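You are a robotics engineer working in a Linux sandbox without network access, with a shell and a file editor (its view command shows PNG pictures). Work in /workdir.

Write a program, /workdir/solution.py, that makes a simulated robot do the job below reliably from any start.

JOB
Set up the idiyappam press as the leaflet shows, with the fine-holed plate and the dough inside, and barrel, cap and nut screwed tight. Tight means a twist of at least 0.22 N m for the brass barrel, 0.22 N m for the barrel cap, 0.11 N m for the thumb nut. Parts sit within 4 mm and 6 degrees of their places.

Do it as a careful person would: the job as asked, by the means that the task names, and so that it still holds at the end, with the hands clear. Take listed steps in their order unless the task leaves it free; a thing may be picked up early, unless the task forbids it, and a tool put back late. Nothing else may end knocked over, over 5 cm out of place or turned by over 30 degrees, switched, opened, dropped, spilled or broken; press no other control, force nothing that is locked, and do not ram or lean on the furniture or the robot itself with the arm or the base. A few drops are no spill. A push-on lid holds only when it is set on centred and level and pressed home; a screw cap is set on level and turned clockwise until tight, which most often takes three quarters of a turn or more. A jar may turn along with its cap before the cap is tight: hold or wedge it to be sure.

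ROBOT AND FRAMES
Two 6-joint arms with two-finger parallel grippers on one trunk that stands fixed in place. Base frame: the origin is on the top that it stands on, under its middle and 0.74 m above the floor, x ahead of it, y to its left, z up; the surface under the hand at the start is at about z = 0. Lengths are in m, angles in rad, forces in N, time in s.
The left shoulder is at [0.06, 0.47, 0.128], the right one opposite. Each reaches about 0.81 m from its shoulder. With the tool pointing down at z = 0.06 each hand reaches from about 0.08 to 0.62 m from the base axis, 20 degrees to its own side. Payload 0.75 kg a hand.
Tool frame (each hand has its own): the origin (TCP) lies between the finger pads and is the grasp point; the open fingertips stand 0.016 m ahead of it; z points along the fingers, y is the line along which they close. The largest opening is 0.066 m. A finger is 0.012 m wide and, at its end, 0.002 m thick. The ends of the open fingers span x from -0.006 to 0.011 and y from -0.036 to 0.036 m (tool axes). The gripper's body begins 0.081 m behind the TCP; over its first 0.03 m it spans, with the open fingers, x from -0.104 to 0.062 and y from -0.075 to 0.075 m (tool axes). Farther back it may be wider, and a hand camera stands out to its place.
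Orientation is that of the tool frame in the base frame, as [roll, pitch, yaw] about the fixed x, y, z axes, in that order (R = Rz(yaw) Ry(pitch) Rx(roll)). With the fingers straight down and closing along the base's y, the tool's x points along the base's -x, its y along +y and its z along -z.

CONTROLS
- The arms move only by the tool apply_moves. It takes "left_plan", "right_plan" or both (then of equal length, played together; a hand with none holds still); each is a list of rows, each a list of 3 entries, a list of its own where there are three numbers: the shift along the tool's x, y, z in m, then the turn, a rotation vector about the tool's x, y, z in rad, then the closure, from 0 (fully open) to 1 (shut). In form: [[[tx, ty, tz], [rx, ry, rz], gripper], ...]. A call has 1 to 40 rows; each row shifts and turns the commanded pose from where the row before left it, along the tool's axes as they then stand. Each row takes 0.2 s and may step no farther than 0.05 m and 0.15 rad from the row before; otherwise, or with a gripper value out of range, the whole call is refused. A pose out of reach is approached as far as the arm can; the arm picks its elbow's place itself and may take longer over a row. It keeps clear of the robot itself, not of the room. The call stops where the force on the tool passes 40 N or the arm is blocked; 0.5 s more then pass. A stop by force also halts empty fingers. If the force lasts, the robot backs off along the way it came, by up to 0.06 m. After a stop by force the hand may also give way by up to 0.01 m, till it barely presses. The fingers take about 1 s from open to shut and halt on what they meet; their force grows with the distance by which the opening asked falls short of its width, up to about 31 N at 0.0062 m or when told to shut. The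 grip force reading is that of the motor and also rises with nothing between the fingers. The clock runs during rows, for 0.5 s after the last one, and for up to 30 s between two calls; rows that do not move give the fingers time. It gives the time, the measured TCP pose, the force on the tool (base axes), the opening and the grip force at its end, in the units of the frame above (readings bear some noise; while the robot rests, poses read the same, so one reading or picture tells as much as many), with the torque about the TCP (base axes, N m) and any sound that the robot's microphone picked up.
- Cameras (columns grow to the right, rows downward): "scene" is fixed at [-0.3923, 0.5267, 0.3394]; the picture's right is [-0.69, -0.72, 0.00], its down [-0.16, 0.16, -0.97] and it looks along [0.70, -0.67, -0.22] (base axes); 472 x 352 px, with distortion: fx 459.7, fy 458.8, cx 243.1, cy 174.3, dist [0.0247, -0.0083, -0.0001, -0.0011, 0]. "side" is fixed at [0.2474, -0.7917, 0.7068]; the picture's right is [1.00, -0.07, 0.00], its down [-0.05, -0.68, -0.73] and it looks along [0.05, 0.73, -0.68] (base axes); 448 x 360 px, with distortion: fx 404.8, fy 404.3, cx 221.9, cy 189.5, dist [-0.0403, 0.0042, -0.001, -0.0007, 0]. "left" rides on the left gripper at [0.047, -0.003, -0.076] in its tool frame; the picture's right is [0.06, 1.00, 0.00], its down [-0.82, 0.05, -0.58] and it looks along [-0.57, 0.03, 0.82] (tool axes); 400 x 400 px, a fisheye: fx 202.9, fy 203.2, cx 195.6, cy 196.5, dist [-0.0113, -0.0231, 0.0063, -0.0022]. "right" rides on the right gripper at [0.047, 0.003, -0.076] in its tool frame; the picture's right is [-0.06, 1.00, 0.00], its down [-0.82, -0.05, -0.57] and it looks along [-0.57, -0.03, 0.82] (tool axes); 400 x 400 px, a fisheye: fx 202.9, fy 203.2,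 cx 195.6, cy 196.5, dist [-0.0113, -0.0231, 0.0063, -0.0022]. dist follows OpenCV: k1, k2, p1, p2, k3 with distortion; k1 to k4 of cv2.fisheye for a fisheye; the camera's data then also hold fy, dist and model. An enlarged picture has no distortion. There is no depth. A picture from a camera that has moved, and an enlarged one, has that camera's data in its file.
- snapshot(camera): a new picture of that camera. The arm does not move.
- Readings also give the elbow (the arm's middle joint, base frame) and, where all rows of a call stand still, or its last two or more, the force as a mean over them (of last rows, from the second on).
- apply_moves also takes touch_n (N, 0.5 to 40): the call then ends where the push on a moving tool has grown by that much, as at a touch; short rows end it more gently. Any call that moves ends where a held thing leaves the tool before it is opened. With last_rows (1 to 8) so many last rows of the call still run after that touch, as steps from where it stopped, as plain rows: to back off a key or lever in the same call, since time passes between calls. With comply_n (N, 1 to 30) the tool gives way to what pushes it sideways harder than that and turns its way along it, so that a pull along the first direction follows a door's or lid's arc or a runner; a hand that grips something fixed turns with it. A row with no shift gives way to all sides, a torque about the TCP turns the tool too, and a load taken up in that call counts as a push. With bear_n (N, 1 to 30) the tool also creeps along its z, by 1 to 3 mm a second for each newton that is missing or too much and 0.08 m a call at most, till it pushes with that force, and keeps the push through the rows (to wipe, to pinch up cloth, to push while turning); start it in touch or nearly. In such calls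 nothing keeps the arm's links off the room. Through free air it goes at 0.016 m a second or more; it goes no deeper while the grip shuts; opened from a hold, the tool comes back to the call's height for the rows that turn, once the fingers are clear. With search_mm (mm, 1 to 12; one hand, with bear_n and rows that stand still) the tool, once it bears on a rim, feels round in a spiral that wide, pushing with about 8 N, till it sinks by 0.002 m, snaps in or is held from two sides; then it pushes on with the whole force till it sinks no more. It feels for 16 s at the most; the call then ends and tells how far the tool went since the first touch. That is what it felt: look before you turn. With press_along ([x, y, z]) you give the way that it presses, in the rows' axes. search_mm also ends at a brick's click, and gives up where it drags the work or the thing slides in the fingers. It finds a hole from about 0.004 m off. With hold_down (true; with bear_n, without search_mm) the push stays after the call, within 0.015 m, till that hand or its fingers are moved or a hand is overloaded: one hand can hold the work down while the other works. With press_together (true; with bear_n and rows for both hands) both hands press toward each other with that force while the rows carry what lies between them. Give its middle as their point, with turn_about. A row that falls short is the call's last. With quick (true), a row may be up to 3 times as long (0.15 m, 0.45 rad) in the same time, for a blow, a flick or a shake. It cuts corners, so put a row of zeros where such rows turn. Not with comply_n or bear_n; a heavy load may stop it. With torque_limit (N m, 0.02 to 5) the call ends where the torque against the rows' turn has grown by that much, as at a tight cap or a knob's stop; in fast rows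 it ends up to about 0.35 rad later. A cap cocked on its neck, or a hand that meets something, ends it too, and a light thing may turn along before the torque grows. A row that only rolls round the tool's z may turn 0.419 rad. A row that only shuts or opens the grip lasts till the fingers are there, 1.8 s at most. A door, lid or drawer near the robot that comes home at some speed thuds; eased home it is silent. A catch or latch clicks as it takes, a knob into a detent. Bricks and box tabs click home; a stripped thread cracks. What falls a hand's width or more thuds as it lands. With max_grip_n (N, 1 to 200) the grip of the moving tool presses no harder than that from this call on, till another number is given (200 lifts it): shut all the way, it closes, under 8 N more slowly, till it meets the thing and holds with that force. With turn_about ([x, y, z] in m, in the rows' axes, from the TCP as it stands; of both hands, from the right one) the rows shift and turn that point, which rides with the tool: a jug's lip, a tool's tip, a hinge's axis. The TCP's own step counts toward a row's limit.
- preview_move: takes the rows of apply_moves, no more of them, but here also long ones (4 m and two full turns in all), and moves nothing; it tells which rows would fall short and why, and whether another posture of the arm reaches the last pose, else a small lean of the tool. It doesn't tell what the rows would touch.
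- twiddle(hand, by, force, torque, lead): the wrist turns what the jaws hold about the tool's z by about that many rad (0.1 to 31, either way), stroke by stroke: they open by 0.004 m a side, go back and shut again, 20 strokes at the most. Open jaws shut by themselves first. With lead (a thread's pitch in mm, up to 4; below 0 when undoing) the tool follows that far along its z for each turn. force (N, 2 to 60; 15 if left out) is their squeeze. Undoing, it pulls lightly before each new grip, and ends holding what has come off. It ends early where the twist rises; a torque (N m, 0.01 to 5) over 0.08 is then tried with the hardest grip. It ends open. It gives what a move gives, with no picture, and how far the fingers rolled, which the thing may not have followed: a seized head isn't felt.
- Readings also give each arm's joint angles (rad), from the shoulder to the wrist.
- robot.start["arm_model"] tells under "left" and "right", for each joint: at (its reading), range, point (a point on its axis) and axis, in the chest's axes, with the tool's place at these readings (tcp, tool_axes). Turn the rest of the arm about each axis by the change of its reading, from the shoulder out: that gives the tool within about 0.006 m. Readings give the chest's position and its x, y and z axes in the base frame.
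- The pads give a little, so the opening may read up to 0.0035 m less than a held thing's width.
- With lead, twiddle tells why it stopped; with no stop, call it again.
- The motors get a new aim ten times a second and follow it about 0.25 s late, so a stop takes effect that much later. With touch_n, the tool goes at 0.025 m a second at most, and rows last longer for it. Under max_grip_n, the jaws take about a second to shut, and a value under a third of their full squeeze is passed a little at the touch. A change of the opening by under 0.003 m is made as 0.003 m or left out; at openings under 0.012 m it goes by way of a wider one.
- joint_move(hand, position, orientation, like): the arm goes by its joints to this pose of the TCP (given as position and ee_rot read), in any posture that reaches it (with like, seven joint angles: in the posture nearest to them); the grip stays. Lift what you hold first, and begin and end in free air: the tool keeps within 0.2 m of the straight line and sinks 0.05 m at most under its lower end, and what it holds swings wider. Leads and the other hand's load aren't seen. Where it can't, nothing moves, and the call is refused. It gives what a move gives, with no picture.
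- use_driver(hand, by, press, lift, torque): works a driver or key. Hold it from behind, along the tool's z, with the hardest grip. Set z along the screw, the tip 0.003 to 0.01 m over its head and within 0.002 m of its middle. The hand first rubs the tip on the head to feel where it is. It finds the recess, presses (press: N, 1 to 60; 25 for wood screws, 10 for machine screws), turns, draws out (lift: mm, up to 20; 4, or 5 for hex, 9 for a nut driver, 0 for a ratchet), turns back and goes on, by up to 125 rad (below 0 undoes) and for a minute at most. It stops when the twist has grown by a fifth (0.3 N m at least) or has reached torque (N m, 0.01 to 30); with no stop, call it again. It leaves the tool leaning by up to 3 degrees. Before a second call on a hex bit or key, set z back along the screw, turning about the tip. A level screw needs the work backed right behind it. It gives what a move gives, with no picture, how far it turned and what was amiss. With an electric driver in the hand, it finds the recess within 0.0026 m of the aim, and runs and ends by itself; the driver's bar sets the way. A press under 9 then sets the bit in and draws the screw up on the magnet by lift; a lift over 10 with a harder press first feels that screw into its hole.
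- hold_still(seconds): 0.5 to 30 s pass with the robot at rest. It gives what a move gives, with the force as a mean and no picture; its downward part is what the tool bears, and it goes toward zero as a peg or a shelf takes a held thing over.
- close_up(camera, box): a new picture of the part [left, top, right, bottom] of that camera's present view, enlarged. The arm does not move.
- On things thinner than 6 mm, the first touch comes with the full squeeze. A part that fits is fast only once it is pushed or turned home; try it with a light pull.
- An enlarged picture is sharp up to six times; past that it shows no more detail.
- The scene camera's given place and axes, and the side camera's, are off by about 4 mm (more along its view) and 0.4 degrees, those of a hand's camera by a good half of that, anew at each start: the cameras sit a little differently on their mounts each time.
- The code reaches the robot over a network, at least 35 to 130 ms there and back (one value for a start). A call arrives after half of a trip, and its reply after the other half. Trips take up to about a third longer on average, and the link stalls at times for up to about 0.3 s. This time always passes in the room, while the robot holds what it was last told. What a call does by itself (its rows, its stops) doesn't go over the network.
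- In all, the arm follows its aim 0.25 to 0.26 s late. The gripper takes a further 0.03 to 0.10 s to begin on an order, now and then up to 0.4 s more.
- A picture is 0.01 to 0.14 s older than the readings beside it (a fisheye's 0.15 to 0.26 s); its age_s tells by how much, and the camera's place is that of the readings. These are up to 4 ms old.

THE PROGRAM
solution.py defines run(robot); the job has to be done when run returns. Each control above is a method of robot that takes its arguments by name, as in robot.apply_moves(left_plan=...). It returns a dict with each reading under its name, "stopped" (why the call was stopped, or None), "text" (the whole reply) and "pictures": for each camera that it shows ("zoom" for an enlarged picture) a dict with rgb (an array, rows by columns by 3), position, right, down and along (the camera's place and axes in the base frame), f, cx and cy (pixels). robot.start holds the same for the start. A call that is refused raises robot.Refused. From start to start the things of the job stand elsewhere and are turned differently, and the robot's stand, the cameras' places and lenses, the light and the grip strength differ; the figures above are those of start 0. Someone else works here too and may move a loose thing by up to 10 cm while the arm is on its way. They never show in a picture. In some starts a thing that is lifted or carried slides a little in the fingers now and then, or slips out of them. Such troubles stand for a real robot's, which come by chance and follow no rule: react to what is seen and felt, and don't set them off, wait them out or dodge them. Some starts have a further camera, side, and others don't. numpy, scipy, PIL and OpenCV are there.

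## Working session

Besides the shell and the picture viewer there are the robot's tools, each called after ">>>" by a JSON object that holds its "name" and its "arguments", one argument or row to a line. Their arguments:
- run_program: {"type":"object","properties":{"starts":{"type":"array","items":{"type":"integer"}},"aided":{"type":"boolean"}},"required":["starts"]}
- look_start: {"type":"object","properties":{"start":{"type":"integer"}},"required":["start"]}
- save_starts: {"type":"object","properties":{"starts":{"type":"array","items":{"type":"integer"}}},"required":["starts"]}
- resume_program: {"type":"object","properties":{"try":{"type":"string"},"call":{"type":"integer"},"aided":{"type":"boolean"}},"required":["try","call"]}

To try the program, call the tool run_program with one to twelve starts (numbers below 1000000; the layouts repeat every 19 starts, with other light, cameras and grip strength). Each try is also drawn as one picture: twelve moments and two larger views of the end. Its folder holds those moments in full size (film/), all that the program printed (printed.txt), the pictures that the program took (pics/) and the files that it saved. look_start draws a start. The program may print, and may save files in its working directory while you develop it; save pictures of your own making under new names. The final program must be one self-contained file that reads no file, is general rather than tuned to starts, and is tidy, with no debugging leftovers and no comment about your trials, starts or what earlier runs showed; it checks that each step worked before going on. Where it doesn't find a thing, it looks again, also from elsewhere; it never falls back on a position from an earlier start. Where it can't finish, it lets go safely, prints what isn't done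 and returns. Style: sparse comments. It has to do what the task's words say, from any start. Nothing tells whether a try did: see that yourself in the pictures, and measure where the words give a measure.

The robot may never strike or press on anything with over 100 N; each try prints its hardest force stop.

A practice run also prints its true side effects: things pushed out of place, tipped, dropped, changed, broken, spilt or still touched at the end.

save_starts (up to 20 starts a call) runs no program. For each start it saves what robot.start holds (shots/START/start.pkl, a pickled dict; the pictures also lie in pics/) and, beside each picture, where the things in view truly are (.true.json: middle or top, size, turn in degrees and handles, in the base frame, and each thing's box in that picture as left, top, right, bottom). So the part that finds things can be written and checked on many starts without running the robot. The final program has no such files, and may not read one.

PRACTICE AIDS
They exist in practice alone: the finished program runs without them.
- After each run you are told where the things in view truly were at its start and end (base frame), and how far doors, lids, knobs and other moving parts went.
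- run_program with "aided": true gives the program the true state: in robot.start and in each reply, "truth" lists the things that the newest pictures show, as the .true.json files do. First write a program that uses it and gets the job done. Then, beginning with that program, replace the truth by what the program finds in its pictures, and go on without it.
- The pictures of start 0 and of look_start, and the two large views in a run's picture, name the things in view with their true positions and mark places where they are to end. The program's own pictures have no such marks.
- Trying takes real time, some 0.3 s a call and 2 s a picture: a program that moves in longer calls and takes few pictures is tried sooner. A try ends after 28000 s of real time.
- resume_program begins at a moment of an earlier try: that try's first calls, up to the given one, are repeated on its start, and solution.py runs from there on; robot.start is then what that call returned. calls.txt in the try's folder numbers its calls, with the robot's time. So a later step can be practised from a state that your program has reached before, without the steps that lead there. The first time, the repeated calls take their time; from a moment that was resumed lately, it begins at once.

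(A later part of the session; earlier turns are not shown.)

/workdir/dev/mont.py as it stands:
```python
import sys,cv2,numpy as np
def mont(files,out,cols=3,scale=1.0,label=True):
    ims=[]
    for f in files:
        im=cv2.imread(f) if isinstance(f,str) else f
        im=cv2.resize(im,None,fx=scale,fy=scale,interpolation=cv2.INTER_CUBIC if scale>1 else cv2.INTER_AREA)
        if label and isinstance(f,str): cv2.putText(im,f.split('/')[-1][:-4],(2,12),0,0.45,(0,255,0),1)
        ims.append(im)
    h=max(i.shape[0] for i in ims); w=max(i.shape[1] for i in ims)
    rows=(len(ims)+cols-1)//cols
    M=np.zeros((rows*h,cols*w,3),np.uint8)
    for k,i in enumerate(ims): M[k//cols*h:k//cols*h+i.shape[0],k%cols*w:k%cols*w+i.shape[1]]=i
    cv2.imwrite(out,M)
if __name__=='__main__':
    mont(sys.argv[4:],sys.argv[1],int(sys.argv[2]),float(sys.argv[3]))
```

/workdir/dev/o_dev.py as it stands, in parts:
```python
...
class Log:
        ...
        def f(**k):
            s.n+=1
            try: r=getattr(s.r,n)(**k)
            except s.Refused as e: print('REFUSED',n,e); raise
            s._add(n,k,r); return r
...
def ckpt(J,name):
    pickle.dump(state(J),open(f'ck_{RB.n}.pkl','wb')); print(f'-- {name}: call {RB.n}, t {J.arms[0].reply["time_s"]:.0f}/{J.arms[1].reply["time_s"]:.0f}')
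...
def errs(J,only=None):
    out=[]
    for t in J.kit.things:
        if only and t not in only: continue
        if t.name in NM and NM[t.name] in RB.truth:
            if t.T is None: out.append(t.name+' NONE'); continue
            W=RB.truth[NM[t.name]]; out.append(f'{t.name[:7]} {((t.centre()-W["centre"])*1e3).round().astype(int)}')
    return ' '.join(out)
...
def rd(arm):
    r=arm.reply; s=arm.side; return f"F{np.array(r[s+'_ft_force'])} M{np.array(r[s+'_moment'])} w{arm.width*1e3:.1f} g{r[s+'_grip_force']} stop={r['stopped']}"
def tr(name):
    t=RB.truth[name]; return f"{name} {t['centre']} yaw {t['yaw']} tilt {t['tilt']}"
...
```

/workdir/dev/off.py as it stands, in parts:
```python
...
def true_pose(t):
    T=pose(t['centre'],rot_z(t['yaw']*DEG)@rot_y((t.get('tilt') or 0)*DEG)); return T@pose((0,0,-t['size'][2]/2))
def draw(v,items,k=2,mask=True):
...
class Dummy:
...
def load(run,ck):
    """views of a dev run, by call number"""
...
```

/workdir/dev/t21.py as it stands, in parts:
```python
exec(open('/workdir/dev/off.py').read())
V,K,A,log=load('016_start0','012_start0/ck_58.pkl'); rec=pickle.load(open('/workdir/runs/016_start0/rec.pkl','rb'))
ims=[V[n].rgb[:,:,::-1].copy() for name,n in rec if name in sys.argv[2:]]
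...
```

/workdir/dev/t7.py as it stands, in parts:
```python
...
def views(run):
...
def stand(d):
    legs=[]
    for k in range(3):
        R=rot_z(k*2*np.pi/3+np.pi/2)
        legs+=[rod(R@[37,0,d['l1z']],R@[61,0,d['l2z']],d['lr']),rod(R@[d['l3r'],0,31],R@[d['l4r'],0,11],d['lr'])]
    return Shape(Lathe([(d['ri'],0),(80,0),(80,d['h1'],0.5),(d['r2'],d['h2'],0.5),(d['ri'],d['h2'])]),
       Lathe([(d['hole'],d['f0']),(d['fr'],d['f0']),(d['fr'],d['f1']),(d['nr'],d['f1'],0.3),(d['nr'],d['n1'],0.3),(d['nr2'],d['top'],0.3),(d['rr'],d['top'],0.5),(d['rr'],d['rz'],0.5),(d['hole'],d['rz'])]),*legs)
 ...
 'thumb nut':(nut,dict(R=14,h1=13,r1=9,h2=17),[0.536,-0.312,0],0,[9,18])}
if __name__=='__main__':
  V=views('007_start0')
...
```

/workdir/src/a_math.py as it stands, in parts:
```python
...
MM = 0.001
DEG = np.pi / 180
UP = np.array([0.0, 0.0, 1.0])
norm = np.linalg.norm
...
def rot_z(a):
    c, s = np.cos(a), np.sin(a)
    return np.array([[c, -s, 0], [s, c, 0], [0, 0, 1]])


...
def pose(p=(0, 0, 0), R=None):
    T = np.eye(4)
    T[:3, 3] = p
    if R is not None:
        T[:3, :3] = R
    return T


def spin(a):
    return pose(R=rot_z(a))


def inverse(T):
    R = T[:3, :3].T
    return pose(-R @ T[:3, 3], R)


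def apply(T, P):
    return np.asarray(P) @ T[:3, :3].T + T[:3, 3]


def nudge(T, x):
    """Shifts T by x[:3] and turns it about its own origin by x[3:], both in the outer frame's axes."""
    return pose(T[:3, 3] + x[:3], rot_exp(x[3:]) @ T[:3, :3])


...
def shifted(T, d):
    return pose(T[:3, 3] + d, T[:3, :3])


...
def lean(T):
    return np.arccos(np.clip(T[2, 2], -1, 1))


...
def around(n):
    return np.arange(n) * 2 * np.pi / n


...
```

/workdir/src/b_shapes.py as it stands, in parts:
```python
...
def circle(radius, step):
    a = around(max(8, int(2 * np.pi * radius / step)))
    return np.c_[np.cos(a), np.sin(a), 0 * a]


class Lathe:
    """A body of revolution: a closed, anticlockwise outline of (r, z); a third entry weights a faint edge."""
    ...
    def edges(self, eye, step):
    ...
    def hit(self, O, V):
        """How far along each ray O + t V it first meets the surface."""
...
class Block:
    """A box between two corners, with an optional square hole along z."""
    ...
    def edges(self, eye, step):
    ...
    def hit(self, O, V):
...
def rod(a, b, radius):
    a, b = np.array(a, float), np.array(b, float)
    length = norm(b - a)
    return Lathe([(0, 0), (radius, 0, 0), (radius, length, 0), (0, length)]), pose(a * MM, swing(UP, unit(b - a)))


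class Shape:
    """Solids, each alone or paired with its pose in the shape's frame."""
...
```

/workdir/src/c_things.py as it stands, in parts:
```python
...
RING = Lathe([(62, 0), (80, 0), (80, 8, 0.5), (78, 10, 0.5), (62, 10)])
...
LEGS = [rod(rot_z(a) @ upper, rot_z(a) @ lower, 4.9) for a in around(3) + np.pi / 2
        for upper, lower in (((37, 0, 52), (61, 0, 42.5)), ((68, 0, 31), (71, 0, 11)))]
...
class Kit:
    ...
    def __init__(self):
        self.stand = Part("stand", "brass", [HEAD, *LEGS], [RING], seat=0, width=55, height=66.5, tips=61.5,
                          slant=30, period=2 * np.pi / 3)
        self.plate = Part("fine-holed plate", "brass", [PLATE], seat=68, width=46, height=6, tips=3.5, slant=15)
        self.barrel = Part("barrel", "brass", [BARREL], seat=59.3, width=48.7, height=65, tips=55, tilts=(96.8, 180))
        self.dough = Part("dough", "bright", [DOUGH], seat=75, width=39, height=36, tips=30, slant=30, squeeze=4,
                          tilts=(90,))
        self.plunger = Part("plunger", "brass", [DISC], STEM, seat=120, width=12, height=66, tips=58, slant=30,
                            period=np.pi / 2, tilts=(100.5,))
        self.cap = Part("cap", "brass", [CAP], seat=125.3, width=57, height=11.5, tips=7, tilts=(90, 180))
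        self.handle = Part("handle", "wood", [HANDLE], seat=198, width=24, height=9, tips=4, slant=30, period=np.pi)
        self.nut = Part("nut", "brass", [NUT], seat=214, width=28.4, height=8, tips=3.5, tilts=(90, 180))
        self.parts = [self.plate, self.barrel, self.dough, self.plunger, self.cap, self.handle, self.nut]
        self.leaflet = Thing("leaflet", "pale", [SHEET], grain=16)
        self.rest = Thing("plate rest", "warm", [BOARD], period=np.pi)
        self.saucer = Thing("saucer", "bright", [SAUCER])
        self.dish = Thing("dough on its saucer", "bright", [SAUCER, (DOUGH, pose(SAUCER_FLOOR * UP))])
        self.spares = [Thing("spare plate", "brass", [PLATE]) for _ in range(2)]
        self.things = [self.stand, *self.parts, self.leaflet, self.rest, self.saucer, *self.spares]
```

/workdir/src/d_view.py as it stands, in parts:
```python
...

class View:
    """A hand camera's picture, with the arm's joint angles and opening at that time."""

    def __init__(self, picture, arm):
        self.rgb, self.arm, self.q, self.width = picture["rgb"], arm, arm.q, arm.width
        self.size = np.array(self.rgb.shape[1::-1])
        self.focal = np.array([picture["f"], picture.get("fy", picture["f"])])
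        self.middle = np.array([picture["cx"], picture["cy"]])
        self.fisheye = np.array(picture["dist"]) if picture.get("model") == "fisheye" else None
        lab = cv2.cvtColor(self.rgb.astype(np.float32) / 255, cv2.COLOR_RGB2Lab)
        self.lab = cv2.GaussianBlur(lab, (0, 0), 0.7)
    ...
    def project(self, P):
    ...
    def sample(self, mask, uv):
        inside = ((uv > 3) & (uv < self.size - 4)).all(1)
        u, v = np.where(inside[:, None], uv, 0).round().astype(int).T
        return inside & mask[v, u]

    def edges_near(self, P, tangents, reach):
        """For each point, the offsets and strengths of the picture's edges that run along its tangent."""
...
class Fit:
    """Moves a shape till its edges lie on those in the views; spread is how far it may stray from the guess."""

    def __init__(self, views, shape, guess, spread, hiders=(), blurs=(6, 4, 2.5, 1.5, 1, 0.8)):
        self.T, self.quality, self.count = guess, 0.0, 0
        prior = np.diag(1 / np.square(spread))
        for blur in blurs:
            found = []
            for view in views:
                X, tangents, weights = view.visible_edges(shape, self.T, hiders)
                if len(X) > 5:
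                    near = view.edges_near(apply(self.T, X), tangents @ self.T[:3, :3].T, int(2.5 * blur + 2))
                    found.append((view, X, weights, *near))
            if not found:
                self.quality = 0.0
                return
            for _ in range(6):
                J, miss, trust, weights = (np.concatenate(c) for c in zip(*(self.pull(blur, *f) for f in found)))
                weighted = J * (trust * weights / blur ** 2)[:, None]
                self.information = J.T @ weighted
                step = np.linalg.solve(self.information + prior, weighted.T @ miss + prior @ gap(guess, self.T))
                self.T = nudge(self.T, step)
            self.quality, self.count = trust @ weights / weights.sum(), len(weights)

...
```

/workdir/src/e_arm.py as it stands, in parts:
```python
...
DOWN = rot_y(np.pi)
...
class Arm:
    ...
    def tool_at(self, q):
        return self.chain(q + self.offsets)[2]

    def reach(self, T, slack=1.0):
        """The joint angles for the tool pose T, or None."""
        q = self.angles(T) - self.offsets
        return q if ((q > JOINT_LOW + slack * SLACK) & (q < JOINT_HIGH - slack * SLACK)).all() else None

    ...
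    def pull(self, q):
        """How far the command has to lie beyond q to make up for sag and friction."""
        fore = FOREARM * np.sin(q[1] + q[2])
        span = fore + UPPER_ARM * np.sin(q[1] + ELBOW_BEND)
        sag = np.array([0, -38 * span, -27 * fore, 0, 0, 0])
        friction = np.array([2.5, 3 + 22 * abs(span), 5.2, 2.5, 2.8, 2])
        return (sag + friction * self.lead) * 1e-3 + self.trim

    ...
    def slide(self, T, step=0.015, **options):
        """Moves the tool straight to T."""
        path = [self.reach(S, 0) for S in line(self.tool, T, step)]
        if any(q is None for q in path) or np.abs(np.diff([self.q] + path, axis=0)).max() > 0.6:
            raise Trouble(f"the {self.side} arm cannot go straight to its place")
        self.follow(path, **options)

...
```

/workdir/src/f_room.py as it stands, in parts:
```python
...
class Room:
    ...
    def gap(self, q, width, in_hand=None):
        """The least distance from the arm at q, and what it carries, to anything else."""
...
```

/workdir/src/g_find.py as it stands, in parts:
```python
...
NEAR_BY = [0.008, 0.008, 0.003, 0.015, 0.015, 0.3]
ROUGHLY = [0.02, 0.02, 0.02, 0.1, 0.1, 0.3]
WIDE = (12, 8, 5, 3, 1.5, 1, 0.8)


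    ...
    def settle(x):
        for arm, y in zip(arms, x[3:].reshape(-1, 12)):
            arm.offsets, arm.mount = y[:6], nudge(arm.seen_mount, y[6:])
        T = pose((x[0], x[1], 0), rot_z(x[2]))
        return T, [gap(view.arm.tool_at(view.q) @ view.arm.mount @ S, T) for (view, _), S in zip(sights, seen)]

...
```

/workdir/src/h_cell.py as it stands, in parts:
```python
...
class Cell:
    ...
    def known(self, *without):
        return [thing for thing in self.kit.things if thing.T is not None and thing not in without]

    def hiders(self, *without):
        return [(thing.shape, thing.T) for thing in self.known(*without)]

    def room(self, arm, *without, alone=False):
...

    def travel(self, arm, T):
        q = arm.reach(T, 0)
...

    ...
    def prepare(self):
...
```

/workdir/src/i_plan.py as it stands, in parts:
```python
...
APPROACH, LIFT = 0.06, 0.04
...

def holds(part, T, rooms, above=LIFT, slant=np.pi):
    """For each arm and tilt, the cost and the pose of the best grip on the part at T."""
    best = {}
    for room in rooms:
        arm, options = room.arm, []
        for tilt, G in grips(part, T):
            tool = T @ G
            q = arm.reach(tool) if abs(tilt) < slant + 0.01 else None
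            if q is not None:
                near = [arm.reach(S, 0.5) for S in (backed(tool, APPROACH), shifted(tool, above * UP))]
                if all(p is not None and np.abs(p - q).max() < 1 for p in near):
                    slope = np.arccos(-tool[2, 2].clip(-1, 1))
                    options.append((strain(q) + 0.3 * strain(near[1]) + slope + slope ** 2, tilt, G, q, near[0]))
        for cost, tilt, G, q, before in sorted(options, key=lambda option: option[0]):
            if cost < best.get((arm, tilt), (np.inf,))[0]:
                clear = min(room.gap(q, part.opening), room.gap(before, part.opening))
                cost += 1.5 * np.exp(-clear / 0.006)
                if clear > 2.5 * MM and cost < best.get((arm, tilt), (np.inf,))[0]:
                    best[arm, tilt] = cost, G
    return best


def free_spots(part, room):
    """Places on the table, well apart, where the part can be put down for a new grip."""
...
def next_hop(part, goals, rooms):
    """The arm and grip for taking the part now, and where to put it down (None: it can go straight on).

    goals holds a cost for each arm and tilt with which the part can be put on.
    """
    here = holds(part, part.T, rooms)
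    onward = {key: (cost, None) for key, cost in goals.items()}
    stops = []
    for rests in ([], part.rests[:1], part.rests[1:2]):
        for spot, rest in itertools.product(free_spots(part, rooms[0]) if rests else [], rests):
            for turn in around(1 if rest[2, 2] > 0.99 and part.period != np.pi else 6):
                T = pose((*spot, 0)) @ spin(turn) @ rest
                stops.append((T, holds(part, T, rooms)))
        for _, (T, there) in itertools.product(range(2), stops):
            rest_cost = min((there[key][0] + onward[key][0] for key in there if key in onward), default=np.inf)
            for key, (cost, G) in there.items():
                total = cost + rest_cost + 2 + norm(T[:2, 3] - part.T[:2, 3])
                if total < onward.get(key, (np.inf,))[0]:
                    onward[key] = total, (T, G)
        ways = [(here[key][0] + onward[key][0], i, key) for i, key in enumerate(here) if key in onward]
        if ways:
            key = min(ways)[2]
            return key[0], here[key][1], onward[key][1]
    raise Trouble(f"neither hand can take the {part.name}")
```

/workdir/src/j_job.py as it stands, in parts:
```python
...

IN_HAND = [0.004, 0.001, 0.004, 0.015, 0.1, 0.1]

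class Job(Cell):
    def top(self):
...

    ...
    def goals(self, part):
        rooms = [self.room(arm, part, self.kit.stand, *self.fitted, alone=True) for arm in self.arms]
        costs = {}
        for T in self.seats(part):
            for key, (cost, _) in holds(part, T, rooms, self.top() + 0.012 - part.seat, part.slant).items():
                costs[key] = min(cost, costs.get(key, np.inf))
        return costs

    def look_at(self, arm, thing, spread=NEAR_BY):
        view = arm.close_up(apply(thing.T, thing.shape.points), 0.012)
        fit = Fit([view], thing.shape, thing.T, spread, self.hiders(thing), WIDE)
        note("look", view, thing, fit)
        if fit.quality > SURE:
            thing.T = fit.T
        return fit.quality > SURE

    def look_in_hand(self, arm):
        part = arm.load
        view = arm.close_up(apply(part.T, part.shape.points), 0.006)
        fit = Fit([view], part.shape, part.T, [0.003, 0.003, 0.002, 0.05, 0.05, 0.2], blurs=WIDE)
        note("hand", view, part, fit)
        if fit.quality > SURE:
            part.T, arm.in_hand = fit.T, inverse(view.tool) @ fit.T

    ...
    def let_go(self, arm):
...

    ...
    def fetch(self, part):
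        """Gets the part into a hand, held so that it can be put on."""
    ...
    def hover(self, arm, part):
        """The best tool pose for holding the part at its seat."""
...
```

View /tmp/m.png

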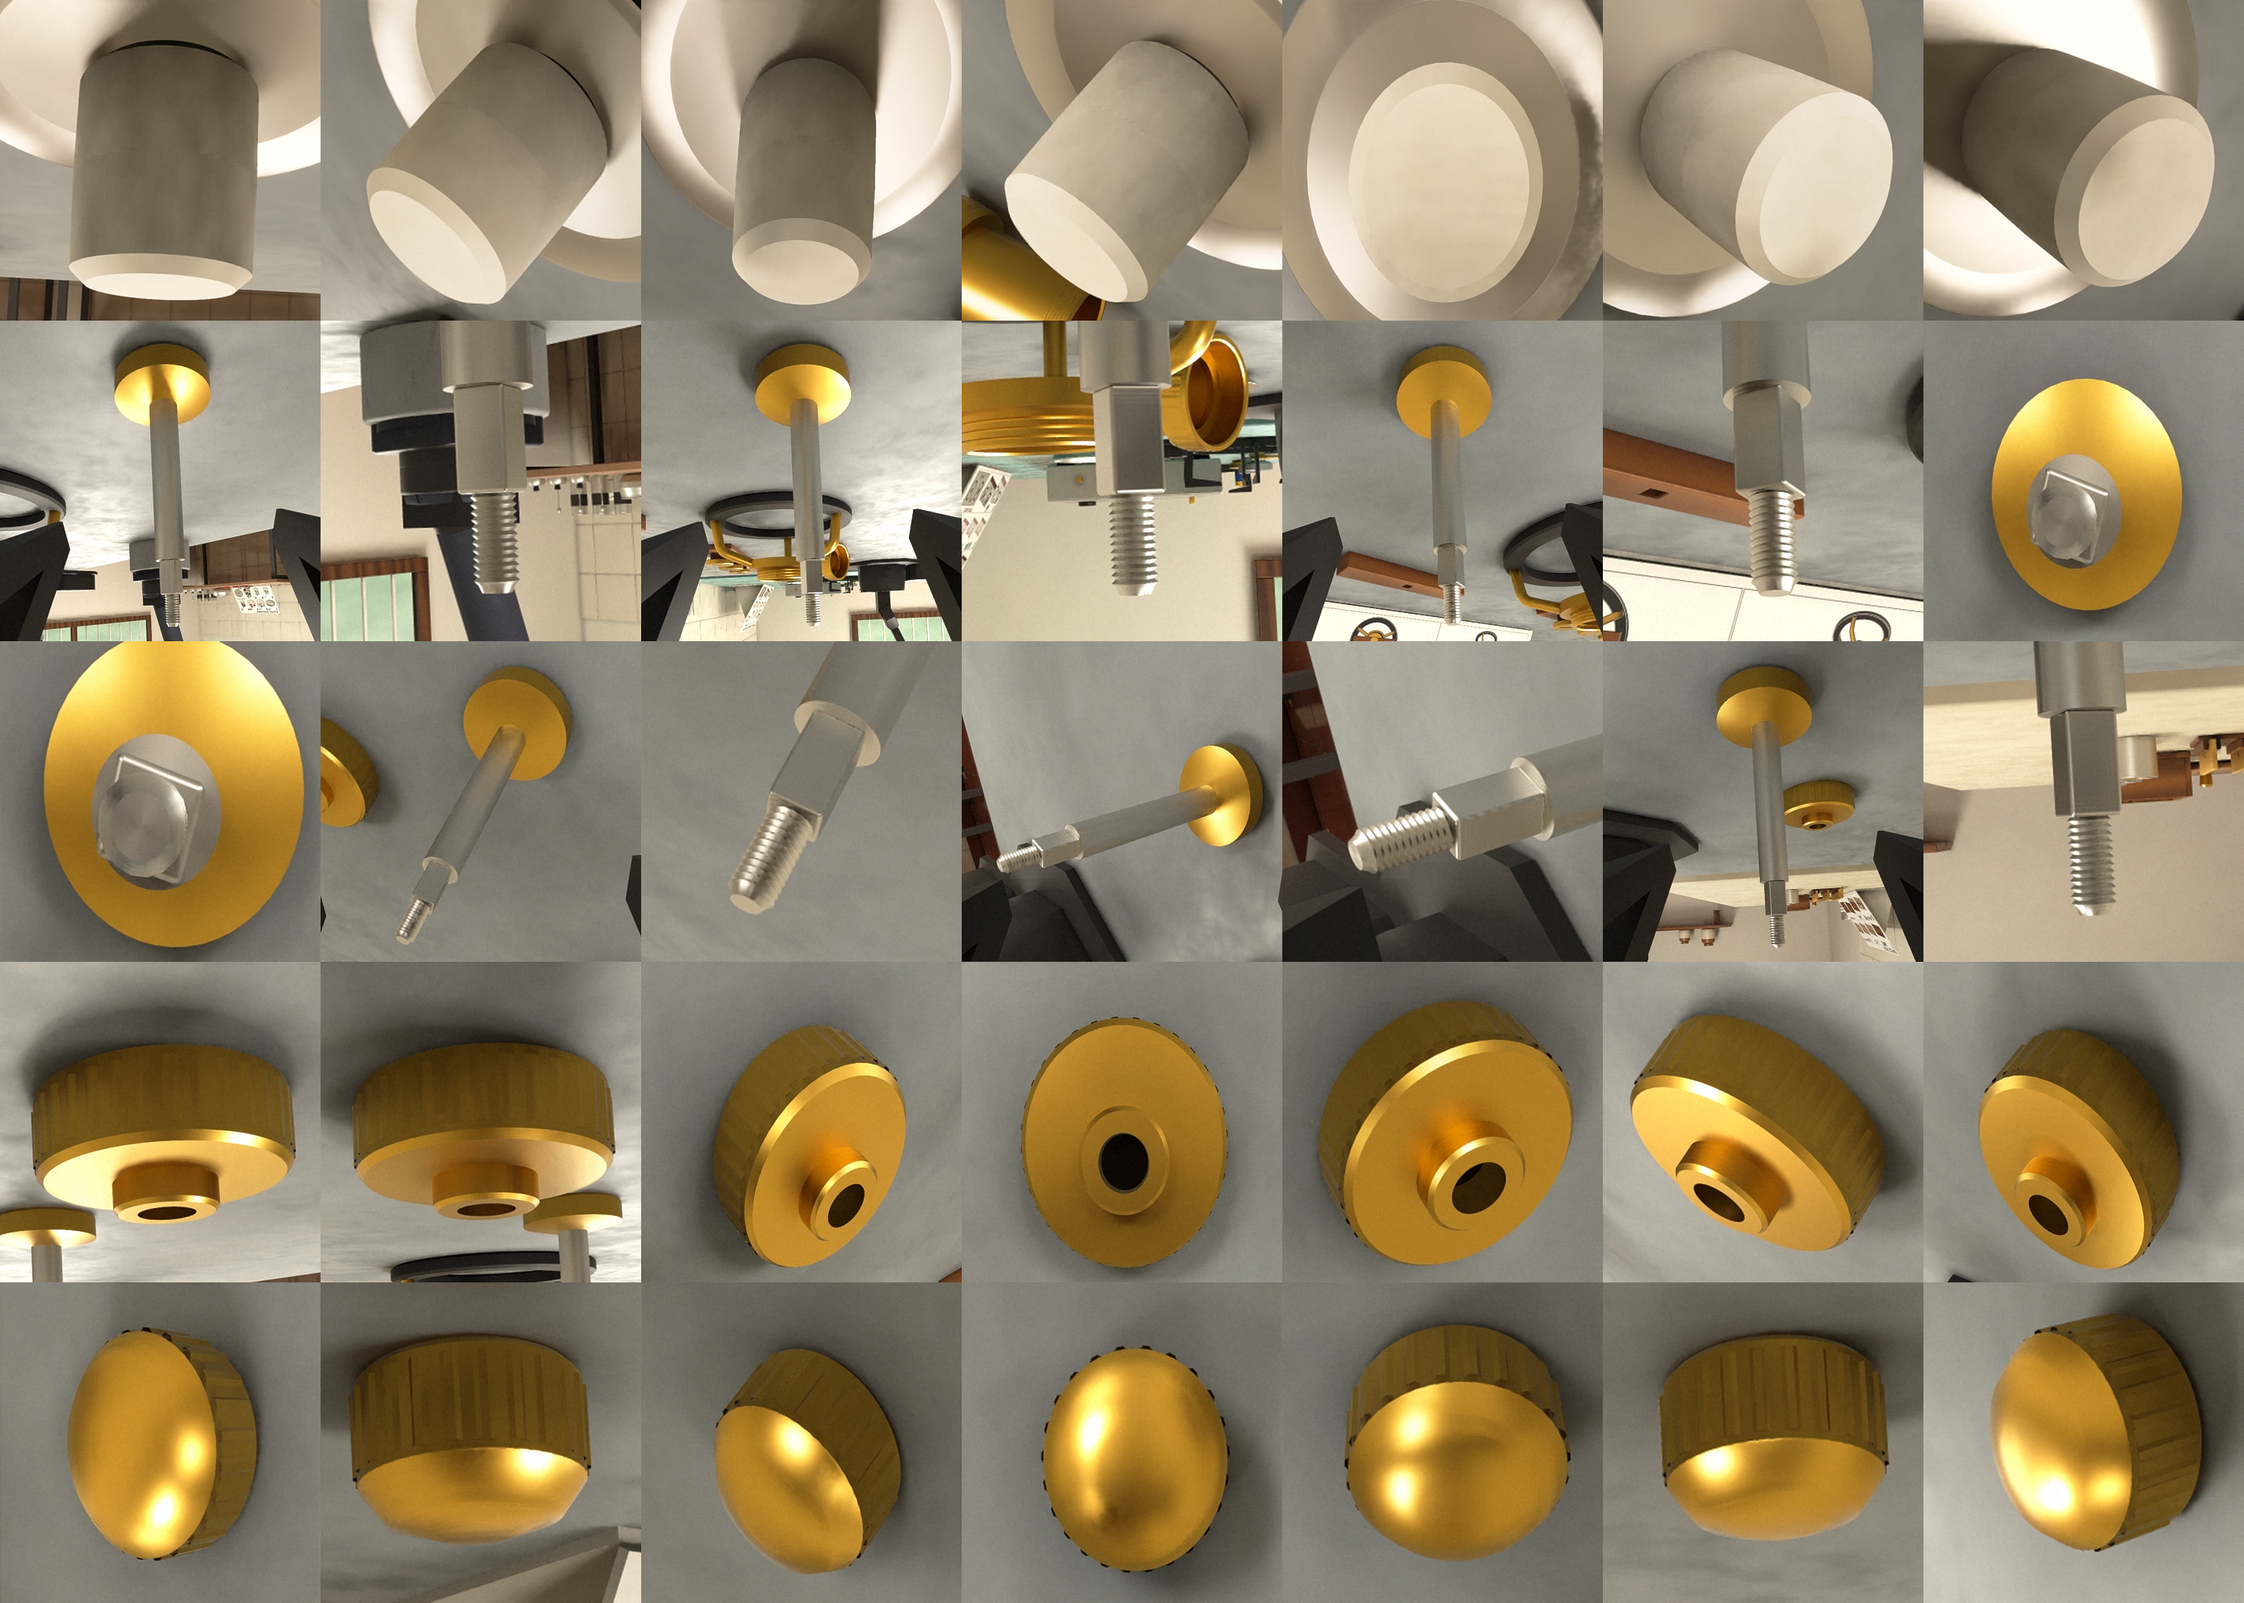

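```bash
cd /workdir && cat > dev/t22.py <<'E'
exec(open('/workdir/dev/off.py').read())
V,K,A,log=load('016_start0','012_start0/ck_58.pkl'); rec=pickle.load(open('/workdir/runs/016_start0/rec.pkl','rb'))
truth={}
for n,k,r in log:
    for t in r.get('truth') or []: truth[t['name']]=t
M={
 'fine-holed plate':(K.plate,lambda a,b,c,d:[Lathe([(0,0),(a-d,0),(a,d),(a,b),(c,8),(0,8)])],[23,7,22,1]),
 'barrel':(K.barrel,lambda ri,rc,z1,r1,z2,ro,z3,r2,L,rb,z4:[Lathe([(ri,0),(rc,0),(rc,z1),(r1,z2),(ro,z2),(ro,z3),(r2,L),(rb,L),(rb,z4),(ri,z4)])],[28.2,31.3,17.8,29.8,19.3,24.35,78.5,22.9,80,21,15.7]),
 'dough':(K.dough,lambda r0,z0,r,z1,r1,L:[Lathe([(0,0),(r0,0),(r,z0),(r,z1),(r1,L),(0,L)])],[16.5,3,19.5,42,16.5,45]),
 'stand':(K.stand,lambda rb,z0,rf,z1,rt,z2,r2,z3,rr,z4:[Lathe([(rb,z0),(rf,z0),(rf,z1),(rt,z1,0.3),(rt,z2),(r2,z3),(rr,z3),(rr,z4),(rb,z4)]),RING,*LEGS],[19,50,36,59,27.5,70.5,26,72,23.6,68]),
 'plunger':(K.plunger,lambda r,z0,z1,rr,z2,h,z3,rs,z4,rt,L:[Lathe([(0,0),(r,0),(r,z0),(rr,z1),(0,z1)]),Lathe([(0,z1),(rr,z1,0),(rr,z2),(0,z2)]),Block((-h,-h,z2),(h,h,z3)),Lathe([(0,z3),(rs,z3),(rs,z4,0.3),(rt,L),(0,L)])],[20.4,8,11,6,78,3.6,91.4,3,103.5,2,105]),
 'cap':(K.cap,lambda r,z0,r1,z1,rb,z2,r2,L,rh:[Lathe([(25,0),(r,0),(r,z0),(r1,z1),(rb,z1),(rb,z2),(r2,L),(rh,L),(rh,14),(25,14)])],[28.5,15.3,27.1,17.2,12,23,11,24,6.6]),
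 'nut':(K.nut,lambda r,z0,r1,z1:[Lathe([(0,0),(r,0),(r,z0),(r1,z1,0.5),(0,19)])],[14.2,12.5,10,16.7]),
 'handle':(K.handle,lambda a,b,c,h:[Block((-a,-b,0),(a,b,c),hole=h)],[70,12,16,8.25]),
}
def bundle(name,blurs=(3,2,1.5,1,0.8,0.8,0.8)):
    th,mk,x=M[name]; x=np.array(x,float); x0=x.copy(); vs=[V[n] for m,n in rec if m==name]; S=Shape(*mk(*x)); T0=th.T
    hid=[(K.saucer.shape,K.saucer.T)] if name=='dough' else []
    if name=='plunger': T0=max((Fit(vs,S,T0@spin(a),NEAR_BY,blurs=(4,2,1)) for a in around(24)[:6]),key=lambda f:f.quality).T
    T0=Fit(vs,S,T0,NEAR_BY,hid,blurs=(6,4,3)).T
    Ts=[Fit([v],S,T0,[0.0007]*3+[0.004]*3,hid,blurs=(4,3,2)).T for v in vs]; n=len(x); N=n+6*len(vs)+6; sp=np.array([0.0004]*3+[0.002]*3)
    for blur in blurs:
        for it in range(3):
            H=np.zeros((N,N)); g=np.zeros(N); S=Shape(*mk(*x)); Q=[]
            Sp=[Shape(*mk(*(x+1e-4*e)),grain=40) for e in np.eye(n)]
            for i,(v,T) in enumerate(zip(vs,Ts)):
                eye=apply(inverse(T),v.eye); step=3*norm(apply(T,S.middle)-v.eye)/v.focal[0]
                X,t,nr,w=S.edges(eye,step); P=apply(T,X+0.15*MM*nr); ok=v.sample(v.free,v.project(P))
                for o,So in [(S,T)]+hid: ok[ok]=o.hit(So,P[ok],v.eye-P[ok])>1
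                near=v.edges_near(apply(T,X[ok]),t[ok]@T[:3,:3].T,int(2.5*blur+2)); f=Fit.__new__(Fit); f.T=T
                J,miss,trust,ww=f.pull(blur,v,X[ok],w[ok],*near); Jf=np.zeros((len(miss),N)); Jf[:,n+6*i:n+6*i+6]=J
                for j,s in enumerate(Sp):
                    Xj=s.edges(eye,step)[0]
                    if len(Xj)==len(X): Jf[:,j]=((v.project(apply(T,Xj[ok]))-near[0])*near[1]).sum(1)/1e-4
                W=trust*ww/blur**2*0.3; H+=Jf.T@(Jf*W[:,None]); g+=Jf.T@(W*miss); Q.append(trust@ww/ww.sum())
                B=np.zeros((6,N)); B[:,n+6*i:n+6*i+6]=np.diag(1/sp); B[:,-6:]=-np.diag(1/sp); H+=B.T@B; g+=B.T@(gap(T0,T)/sp)
            H[:n,:n]+=np.eye(n)/1.0**2; g[:n]+=(x0-x)/1.0**2
            d=np.linalg.solve(H,g); x=x+d[:n]; Ts=[nudge(T,d[n+6*i:n+6*i+6]) for i,T in enumerate(Ts)]; T0=nudge(T0,d[-6:])
    sd=np.sqrt(np.diag(np.linalg.inv(H)))[:n]
    print(name,'Q',np.array(Q),'T0',T0[:3,3]*1e3,'lean %.1f'%(lean(T0)/DEG),'dev',np.std([gap(T,T0)[:3] for T in Ts],0)*1e3)
    print('   ',' '.join(f'{a}={b:.2f}({s:.2f})' for a,b,s in zip(mk.__code__.co_varnames,x,sd)))
    S=Shape(*mk(*x)); return [draw(v,[(S,T)],2,False) for v,T in zip(vs,Ts)]
if __name__=='__main__':
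  for name in (sys.argv[1:] or M):
    ims=bundle(name); mont(ims,f'/tmp/b_{name[:4]}.png',4,1)
E
python3 dev/t22.py "fine-holed plate" barrel dough stand > /tmp/a0 2>&1 & python3 dev/t22.py plunger cap nut handle > /tmp/a1 2>&1; wait; cat /tmp/a0 /tmp/a1
```

```text
fine-holed plate Q [0.85 0.83 0.82 0.81 0.81 0.78 0.81] T0 [417.17 178.24  19.79] lean 0.2 dev [0.31 0.19 0.21]
    a=22.98(0.03) b=6.94(0.01) c=22.00(0.03) d=0.91(0.02)
barrel Q [0.71 0.68 0.73 0.72 0.75 0.77 0.77] T0 [209.73 100.26  32.7 ] lean 96.9 dev [0.38 0.29 0.13]
    ri=28.94(0.07) rc=31.55(0.05) z1=19.01(0.04) r1=29.48(0.05) z2=21.03(0.05) ro=24.45(0.04) z3=78.95(0.11) r2=23.16(0.05) L=79.97(0.11) rb=21.01(0.04) z4=16.66(0.07)
dough Q [0.81 0.74 0.78 0.69 0.14 0.66 0.77] T0 [211.91 283.64   2.8 ] lean 0.4 dev [0.41 0.33 0.19]
    r0=16.21(0.21) z0=2.96(0.16) r=19.34(0.03) z1=41.94(0.17) r1=16.09(0.03) L=44.96(0.17)
stand Q [0.76 0.79 0.75 0.78 0.76 0.77 0.74] T0 [289.65 -80.81   0.17] lean 0.3 dev [0.1  0.1  0.15]
    rb=18.97(0.02) z0=49.95(0.04) rf=36.04(0.02) z1=58.96(0.03) rt=27.55(0.02) z2=69.94(0.03) r2=26.52(0.02) z3=71.00(0.03) rr=24.61(0.02) z4=66.84(0.03)
plunger Q [0.8  0.64 0.78 0.62 0.75 0.7  0.73 0.71 0.8  0.72 0.77 0.63 0.79 0.59] T0 [ 254.31 -290.67   -0.33] lean 0.3 dev [0.22 0.2  0.22]
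    r=20.33(0.02) z0=7.75(0.06) z1=10.89(0.09) rr=6.02(0.01) z2=77.09(0.11) h=3.48(0.01) z3=90.99(0.12) rs=2.97(0.01) z4=102.62(0.12) rt=1.99(0.01) L=104.17(0.12)
cap Q [0.81 0.77 0.76 0.76 0.75 0.78 0.77] T0 [ 288.42 -398.1    -1.89] lean 0.2 dev [0.16 0.3  0.17]
    r=28.54(0.04) z0=15.52(0.03) r1=27.06(0.04) z1=17.09(0.03) rb=12.04(0.02) z2=23.08(0.04) r2=11.01(0.02) L=24.11(0.04) rh=6.62(0.02)
nut Q [0.68 0.62 0.73 0.66 0.66 0.7  0.63] T0 [ 538.06 -313.38   -1.76] lean 0.3 dev [0.2  0.15 0.22]
    r=14.06(0.02) z0=12.00(0.02) r1=10.97(0.02) z1=16.14(0.03)
handle Q [0.81 0.82 0.75 0.69 0.84 0.78 0.81] T0 [ 439.37 -179.15   -1.93] lean 0.3 dev [0.18 0.24 0.21]
    a=69.71(0.09) b=11.91(0.02) c=15.57(0.04) h=8.31(0.07)
```

```bash
cd /workdir && python3 - <<'E'
s=open('/workdir/src/c_things.py').read()
a=s.index('RING = '); b=s.index('BOARD = ')
s=s[:a]+'''RING = Lathe([(62, 1), (80, 1), (80, 9, 0.5), (78, 11, 0.5), (62, 11)])
HEAD = Lathe([(19, 51), (36, 51), (36, 60), (27.5, 60, 0.2), (27.5, 71, 0.6), (26.5, 72, 0.6), (24.6, 72), (24.6, 68),
              (19, 68)])
LEGS = [rod(rot_z(a) @ upper, rot_z(a) @ lower, 4.9) for a in around(3) + np.pi / 2
        for upper, lower in (((37, 0, 53), (61, 0, 43.5)), ((68, 0, 32), (71, 0, 12)))]
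PLATE = Lathe([(0, 0), (22, 0), (23, 1), (23, 7), (22, 8), (0, 8)])
BARREL = Lathe([(29, 0), (31.5, 0), (31.5, 19), (29.5, 21), (24.5, 21, 0.5), (24.5, 78.9), (23.2, 80), (21, 80),
                (21, 16.6), (29, 16.6)])
DOUGH = Lathe([(0, 0), (16.1, 0), (19.35, 3), (19.35, 42), (16.1, 45), (0, 45)])
DISC = Lathe([(0, 0), (19.4, 0), (20.35, 0.9), (20.35, 8.65), (6, 11.8), (0, 11.8)])
STEM = [Lathe([(0, 11.8), (6, 11.8, 0), (6, 78), (0, 78)]), Block((-3.48, -3.48, 78), (3.48, 3.48, 91.9)),
        Lathe([(0, 91.9), (2.97, 91.9, 0), (2.97, 103.5, 0.5), (2, 105), (0, 105)])]
CAP = Lathe([(26, 0), (28.5, 0), (28.5, 15.5), (27, 17), (12, 17, 0.5), (12, 23), (11, 24), (6.6, 24), (6.6, 14),
             (26, 14)])
HANDLE = Block((-69.7, -11.9, 0.2), (69.7, 11.9, 15.8), hole=8.3)
NUT = Lathe([(0, 0), (14.05, 0), (14.05, 12), (11, 16.1, 0.3), (0, 19)])
'''+s[b:]
s=s.replace("height=66.5, tips=61.5","height=67.5, tips=62.5").replace("seat=59.3, width=48.7","seat=60, width=49").replace("seat=75, width=39","seat=76, width=38.7").replace("seat=120,","seat=121,").replace("seat=125.3,","seat=126,").replace("seat=198,","seat=199,").replace("seat=214, width=28.4","seat=215, width=28.4").replace("tilts=(96.8, 180)","tilts=(96.9, 180)")
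open('/workdir/src/c_things.py','w').write(s)

s=open('/workdir/src/d_view.py').read()
s=s.replace('''    """Moves a shape till its edges lie on those in the views; spread is how far it may stray from the guess."""

    def __init__(self, views, shape, guess, spread, hiders=(), blurs=(6, 4, 2.5, 1.5, 1, 0.8)):
        self.T, self.quality, self.count = guess, 0.0, 0
        prior = np.diag(1 / np.square(spread))
''','''    """Moves a shape till its edges lie on those in the views.

    spread is how far it may stray from the guess, in shifts and turns along the given axes.
    """

    def __init__(self, views, shape, guess, spread, hiders=(), blurs=FINE, axes=np.eye(3)):
        self.T, self.quality = guess, 0.0
        root = np.kron(np.eye(2), axes) / spread
        prior = root @ root.T
''').replace("self.quality, self.count = trust @ weights / weights.sum(), len(weights)","self.quality = trust @ weights / weights.sum()")
s=s.replace('''

class View:''','''FINE = (3, 2, 1.4, 1, 0.8)
WIDE = (12, 8, 5, *FINE)


class View:''',1)
s+='''

def best_fit(views, shape, guess, spread, hiders=(), axes=np.eye(3), good=0.7):
    """Fits from the guess and from poses round it, till one fit is good."""
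    steps = np.kron(np.eye(2), axes) * spread
    loosest = [steps[:, i] for i in np.argsort(-norm(steps, axis=0) * ([1] * 3 + [shape.radius] * 2 + [0]))[:3]]
    tries = [(0, FINE), (0, WIDE[2:]), (0, WIDE)] + [(k * d, WIDE[1:]) for d in loosest for k in (-0.6, 0.6)]
    best = None
    for step, blurs in tries:
        fit = Fit(views, shape, nudge(guess, step + np.zeros(6)), spread, hiders, blurs, axes)
        if best is None or fit.quality > best.quality:
            best = fit
        if best.quality > good:
            break
    return best
'''
open('/workdir/src/d_view.py','w').write(s)
s=open('/workdir/src/g_find.py').read()
s=s.replace("WIDE = (12, 8, 5, 3, 1.5, 1, 0.8)\n","")
open('/workdir/src/g_find.py','w').write(s)

s=open('/workdir/src/j_job.py').read()
s=s.replace("fit = Fit([view], thing.shape, thing.T, spread, self.hiders(thing), WIDE)","fit = best_fit([view], thing.shape, thing.T, spread, self.hiders(thing))")
s=s.replace("fit = Fit([view], part.shape, part.T, [0.003, 0.003, 0.002, 0.05, 0.05, 0.2], blurs=WIDE)","fit = best_fit([view], part.shape, part.T, IN_HAND, axes=view.tool[:3, :3])")
s=s.replace("IN_HAND = [0.004, 0.001, 0.004, 0.015, 0.1, 0.1]","IN_HAND = [0.003, 0.001, 0.003, 0.015, 0.1, 0.05]")
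open('/workdir/src/j_job.py','w').write(s)

s=open('/workdir/src/i_plan.py').read()
s=s.replace("def holds(part, T, rooms, above=LIFT, slant=np.pi):","def holds(part, T, rooms, slack=0.5, above=LIFT, slant=np.pi):").replace("q = arm.reach(tool) if","q = arm.reach(tool, slack) if").replace("arm.reach(S, 0.5) for S in (backed","arm.reach(S, slack) for S in (backed").replace("stops.append((T, holds(part, T, rooms)))","stops.append((T, holds(part, T, rooms, 1.2)))")
open('/workdir/src/i_plan.py','w').write(s)
s=open('/workdir/src/j_job.py').read()
s=s.replace("holds(part, T, rooms, self.top()","holds(part, T, rooms, 0.8, self.top()")
open('/workdir/src/j_job.py','w').write(s)
E
cat > dev/o_b.py <<'E'
def lower(J,arm,part,clear=0.006,extra_down=0.0):
    K=J.kit; T,look=J.hover(arm,part); J.travel(arm,look); J.look_in_hand(arm); S=K.stand.T; J.look_at(arm,K.stand); D=K.stand.T@inverse(S); T=D@T
    for p in J.fitted: p.T=D@p.T
    tool=T@inverse(arm.in_hand); rise=J.top()+clear-part.seat
    arm.settle(shifted(tool,rise*UP),0.5*MM); print('hover miss',gap(T,part.T)*[1e3,1e3,1e3,57,57,57],rd(arm)); ckpt(J,'hover')
    arm.slide(shifted(tool,extra_down*UP),step=0.002,rest=2,free=False); print('down miss',gap(T,part.T)[:3]*1e3,rd(arm))
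    return T
def go(robot):
    J=Job(robot); K=J.kit; J.prepare(); print(errs(J)); ckpt(J,'prepared')
    part=K.plate; arm=J.fetch(part); T=lower(J,arm,part,extra_down=0.001); J.let_go(arm); part.T=T; J.fitted.append(part); ckpt(J,'plate on')
    part=K.barrel; arm=J.fetch(part); print(rd(arm),arm.in_hand[:3,3]*1e3,arm.in_hand[:3,2]); ckpt(J,'in hand')
    lower(J,arm,part)
    J.look_in_hand(arm); print(tr('brass barrel'),tr('press stand')); ckpt(J,'down')
E
python3 dev/build.py dev/o_dev.py dev/o_b.py
```

```text
1384 lines
```

>>> {"name": "run_program", "arguments": {
  "starts": [0],
  "aided": true
}}

```text
start 0: the program ran to its end; ended at 153 s after 80 calls; force stops 0; side effects: none; picture: runs/017_start0/film.png
truly, at the start (base frame, m): press stand middle [0.288, -0.08, 0.036], turned -119.0 degrees; fine-holed plate middle [0.416, 0.177, 0.026], turned -92.0 degrees; dough roll middle [0.211, 0.283, 0.027], turned -58.0 degrees; brass plunger middle [0.253, -0.29, 0.053], turned 158.0 degrees; cross handle middle [0.437, -0.178, 0.008], turned -89.0 degrees; brass barrel middle [0.24, 0.124, 0.029], turned 37.0 degrees; barrel cap middle [0.287, -0.397, 0.012], turned 59.0 degrees; thumb nut middle [0.536, -0.312, 0.01], turned -102.0 degrees; slotted plate middle [0.413, 0.097, 0.026], turned -62.0 degrees; plate rest middle [0.416, 0.177, 0.011], turned -92.0 degrees; star plate middle [0.418, 0.257, 0.026], turned -92.0 degrees; leaflet middle [0.645, -0.022, 0.133], turned -84.0 degrees; steel saucer middle [0.211, 0.283, 0.006], turned -58.0 degrees
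truly, at the end (base frame, m): press stand middle [0.288, -0.08, 0.036], turned -119.0 degrees; fine-holed plate middle [0.287, -0.081, 0.072], turned -107.0 degrees; dough roll middle [0.211, 0.283, 0.027], turned -58.0 degrees; brass plunger middle [0.253, -0.29, 0.053], turned 158.0 degrees; cross handle middle [0.437, -0.178, 0.008], turned -89.0 degrees; brass barrel middle [0.24, 0.124, 0.029], turned 37.0 degrees; barrel cap middle [0.287, -0.397, 0.012], turned 59.0 degrees; thumb nut middle [0.536, -0.312, 0.01], turned -102.0 degrees; slotted plate middle [0.413, 0.097, 0.026], turned -62.0 degrees; plate rest middle [0.416, 0.177, 0.011], turned -92.0 degrees; leaflet middle [0.645, -0.022, 0.133], turned -84.0 degrees; star plate middle [0.418, 0.257, 0.026], turned -92.0 degrees; steel saucer middle [0.211, 0.283, 0.006], turned -58.0 degrees
calibrated True
stand [ 2 -1  1] fine-ho [0 0 0] barrel [2 0 0] dough [2 0 0] plunger [2 0 0] cap [2 0 0] handle [ 1 -2  0] nut [-3 -3 -1] leaflet [ 1  2 -1] plate r [-1  1 -5] saucer [ 2  0 -1]
-- prepared: call 58, t 117/83
hop fine-holed plate left tilt 15 None
 look fine-ho q0.78 d [ 1.3  2.  -0.4  0.2  0.3  0.8] err [ 1.6  1.9 -0.4] #61
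 look fine-ho q0.77 d [ 0.   0.6  0.3 -0.3 -0.  -7.4] err [ 1.7  2.6 -0.1] #63
 grip miss [-0.5 -0.8  0.   0.1 -0.1  0.1]
 look fine-ho q0.80 d [ 0.1 -0.  -0.1 -0.1  0.1  1.8] err [ 1.8  2.6 -0.2] #67
 hand fine-ho q0.79 d [ 0.4 -1.3 -1.   0.   0.   0. ] err [ 1.7  1.  -1.1] #70
 hand fine-ho q0.81 d [-0.1 -0.  -0.1 -0.   0.   0. ] err [2.8 0.2 0.1] #72
 look stand q0.74 d [-0.1  0.2  0.2 -0.2  0.3 -0.1] err [ 1.9 -0.3  0.7] #73
hover miss [-0.38  0.09 -9.86  0.07  0.06 -0.02] F[  5.5 -10.3  -0.4] M[ 0.   -0.02  0.  ] w44.5 g30.3 stop=None
-- hover: call 77, t 148/83
down miss [-0.15  0.61 -2.17] F[ 0.2 -1.8 -0.9] M[-0.01 -0.12  0.01] w44.5 g30.8 stop=None
-- plate on: call 80, t 153/83
Traceback (most recent call last):
  File "solution.py", line 1349, in run
    try: go(RB)
         ~~^^^^
  File "solution.py", line 1381, in go
    part=K.barrel; arm=J.fetch(part); print(rd(arm),arm.in_hand[:3,3]*1e3,arm.in_hand[:3,2]); ckpt(J,'in hand')
                       ~~~~~~~^^^^^^
  File "solution.py", line 1265, in fetch
    arm, G, stop = next_hop(part, self.goals(part), rooms)
                   ~~~~~~~~^^^^^^^^^^^^^^^^^^^^^^^^^^^^^^^
  File "solution.py", line 1178, in next_hop
    raise Trouble(f"neither hand can take the {part.name}")
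<run_path>.Trouble: neither hand can take the barrel
```

```bash
cd /workdir && cat >> dev/off.py <<'E'
NM={'stand':'press stand','plate rest':'plate rest','barrel':'brass barrel','cap':'barrel cap','plunger':'brass plunger','nut':'thumb nut','handle':'cross handle','dough':'dough roll','fine-holed plate':'fine-holed plate','leaflet':'leaflet','saucer':'steel saucer'}
def layout(s):
    T={}
    for f in glob.glob(f'/workdir/shots/{s}/pics/*.true.json'):
        for t in json.load(open(f))['things']: T[t['name']]=t
    if 'leaflet' not in T: T['leaflet']=pickle.load(open('/workdir/runs/011_start29/rec.pkl','rb'))[1]['leaflet']
    J=Job(Dummy(pickle.load(open(f'/workdir/shots/{s}/start.pkl','rb')))); K=J.kit
    for t in K.things:
        if t.name in NM: t.T=true_pose(T[NM[t.name]])
    for t,n in zip(K.spares,('slotted plate','star plate')): t.T=true_pose(T[n])
    for a in J.arms: a.q=a.reach(pose((0.3,-0.5*a.sign,0.25),DOWN)); a.tool=a.tool_at(a.q)
    return J
def note(*a): pass
def topview(J,extra=(),k=600):
    im=np.full((int(0.85*k),int(1.2*k),3),255,np.uint8); px=lambda p:(int((0.6-p[1])*k),int((0.75-p[0])*k))
    for t in J.known():
        for p in apply(t.T,t.shape.points): cv2.circle(im,px(p),1,(0,140,200) if t.colour=='brass' else (90,90,90),-1)
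    for a in J.arms:
        cv2.circle(im,px(a.shoulder),5,(0,0,0),-1); cv2.circle(im,px(a.shoulder),int(0.5*k),(200,200,200),1)
    for p,c in extra: cv2.circle(im,px(p),3,c,-1)
    return im
E
cat > dev/t23.py <<'E'
exec(open('/workdir/dev/off.py').read())
ims=[]
for s in range(19):
    J=layout(s); im=topview(J,k=330); cv2.putText(im,str(s),(5,20),0,0.7,(0,0,255),2); ims.append(im)
mont(ims,'/tmp/m.png',5,1)
J=layout(0); K=J.kit; part=K.barrel; rooms=[J.room(a,part,alone=True) for a in J.arms]
sh=lambda h:{(a.side[0],round(t/DEG)):round(float(c[0] if isinstance(c,tuple) else c),1) for (a,t),c in h.items()}
print('here',sh(holds(part,part.T,rooms))); print('goals',sh(J.goals(part)))
for sp in free_spots(part,rooms[0]): print(sp,sh(holds(part,pose((*sp,0)),rooms,1.2)))
E
python3 dev/t23.py
```

```text
Traceback (most recent call last):
  File "/workdir/dev/t23.py", line 4, in <module>
    J=layout(s); im=topview(J,k=330); cv2.putText(im,str(s),(5,20),0,0.7,(0,0,255),2); ims.append(im)
  File "<string>", line 50, in layout
KeyError: 'steel saucer'
```

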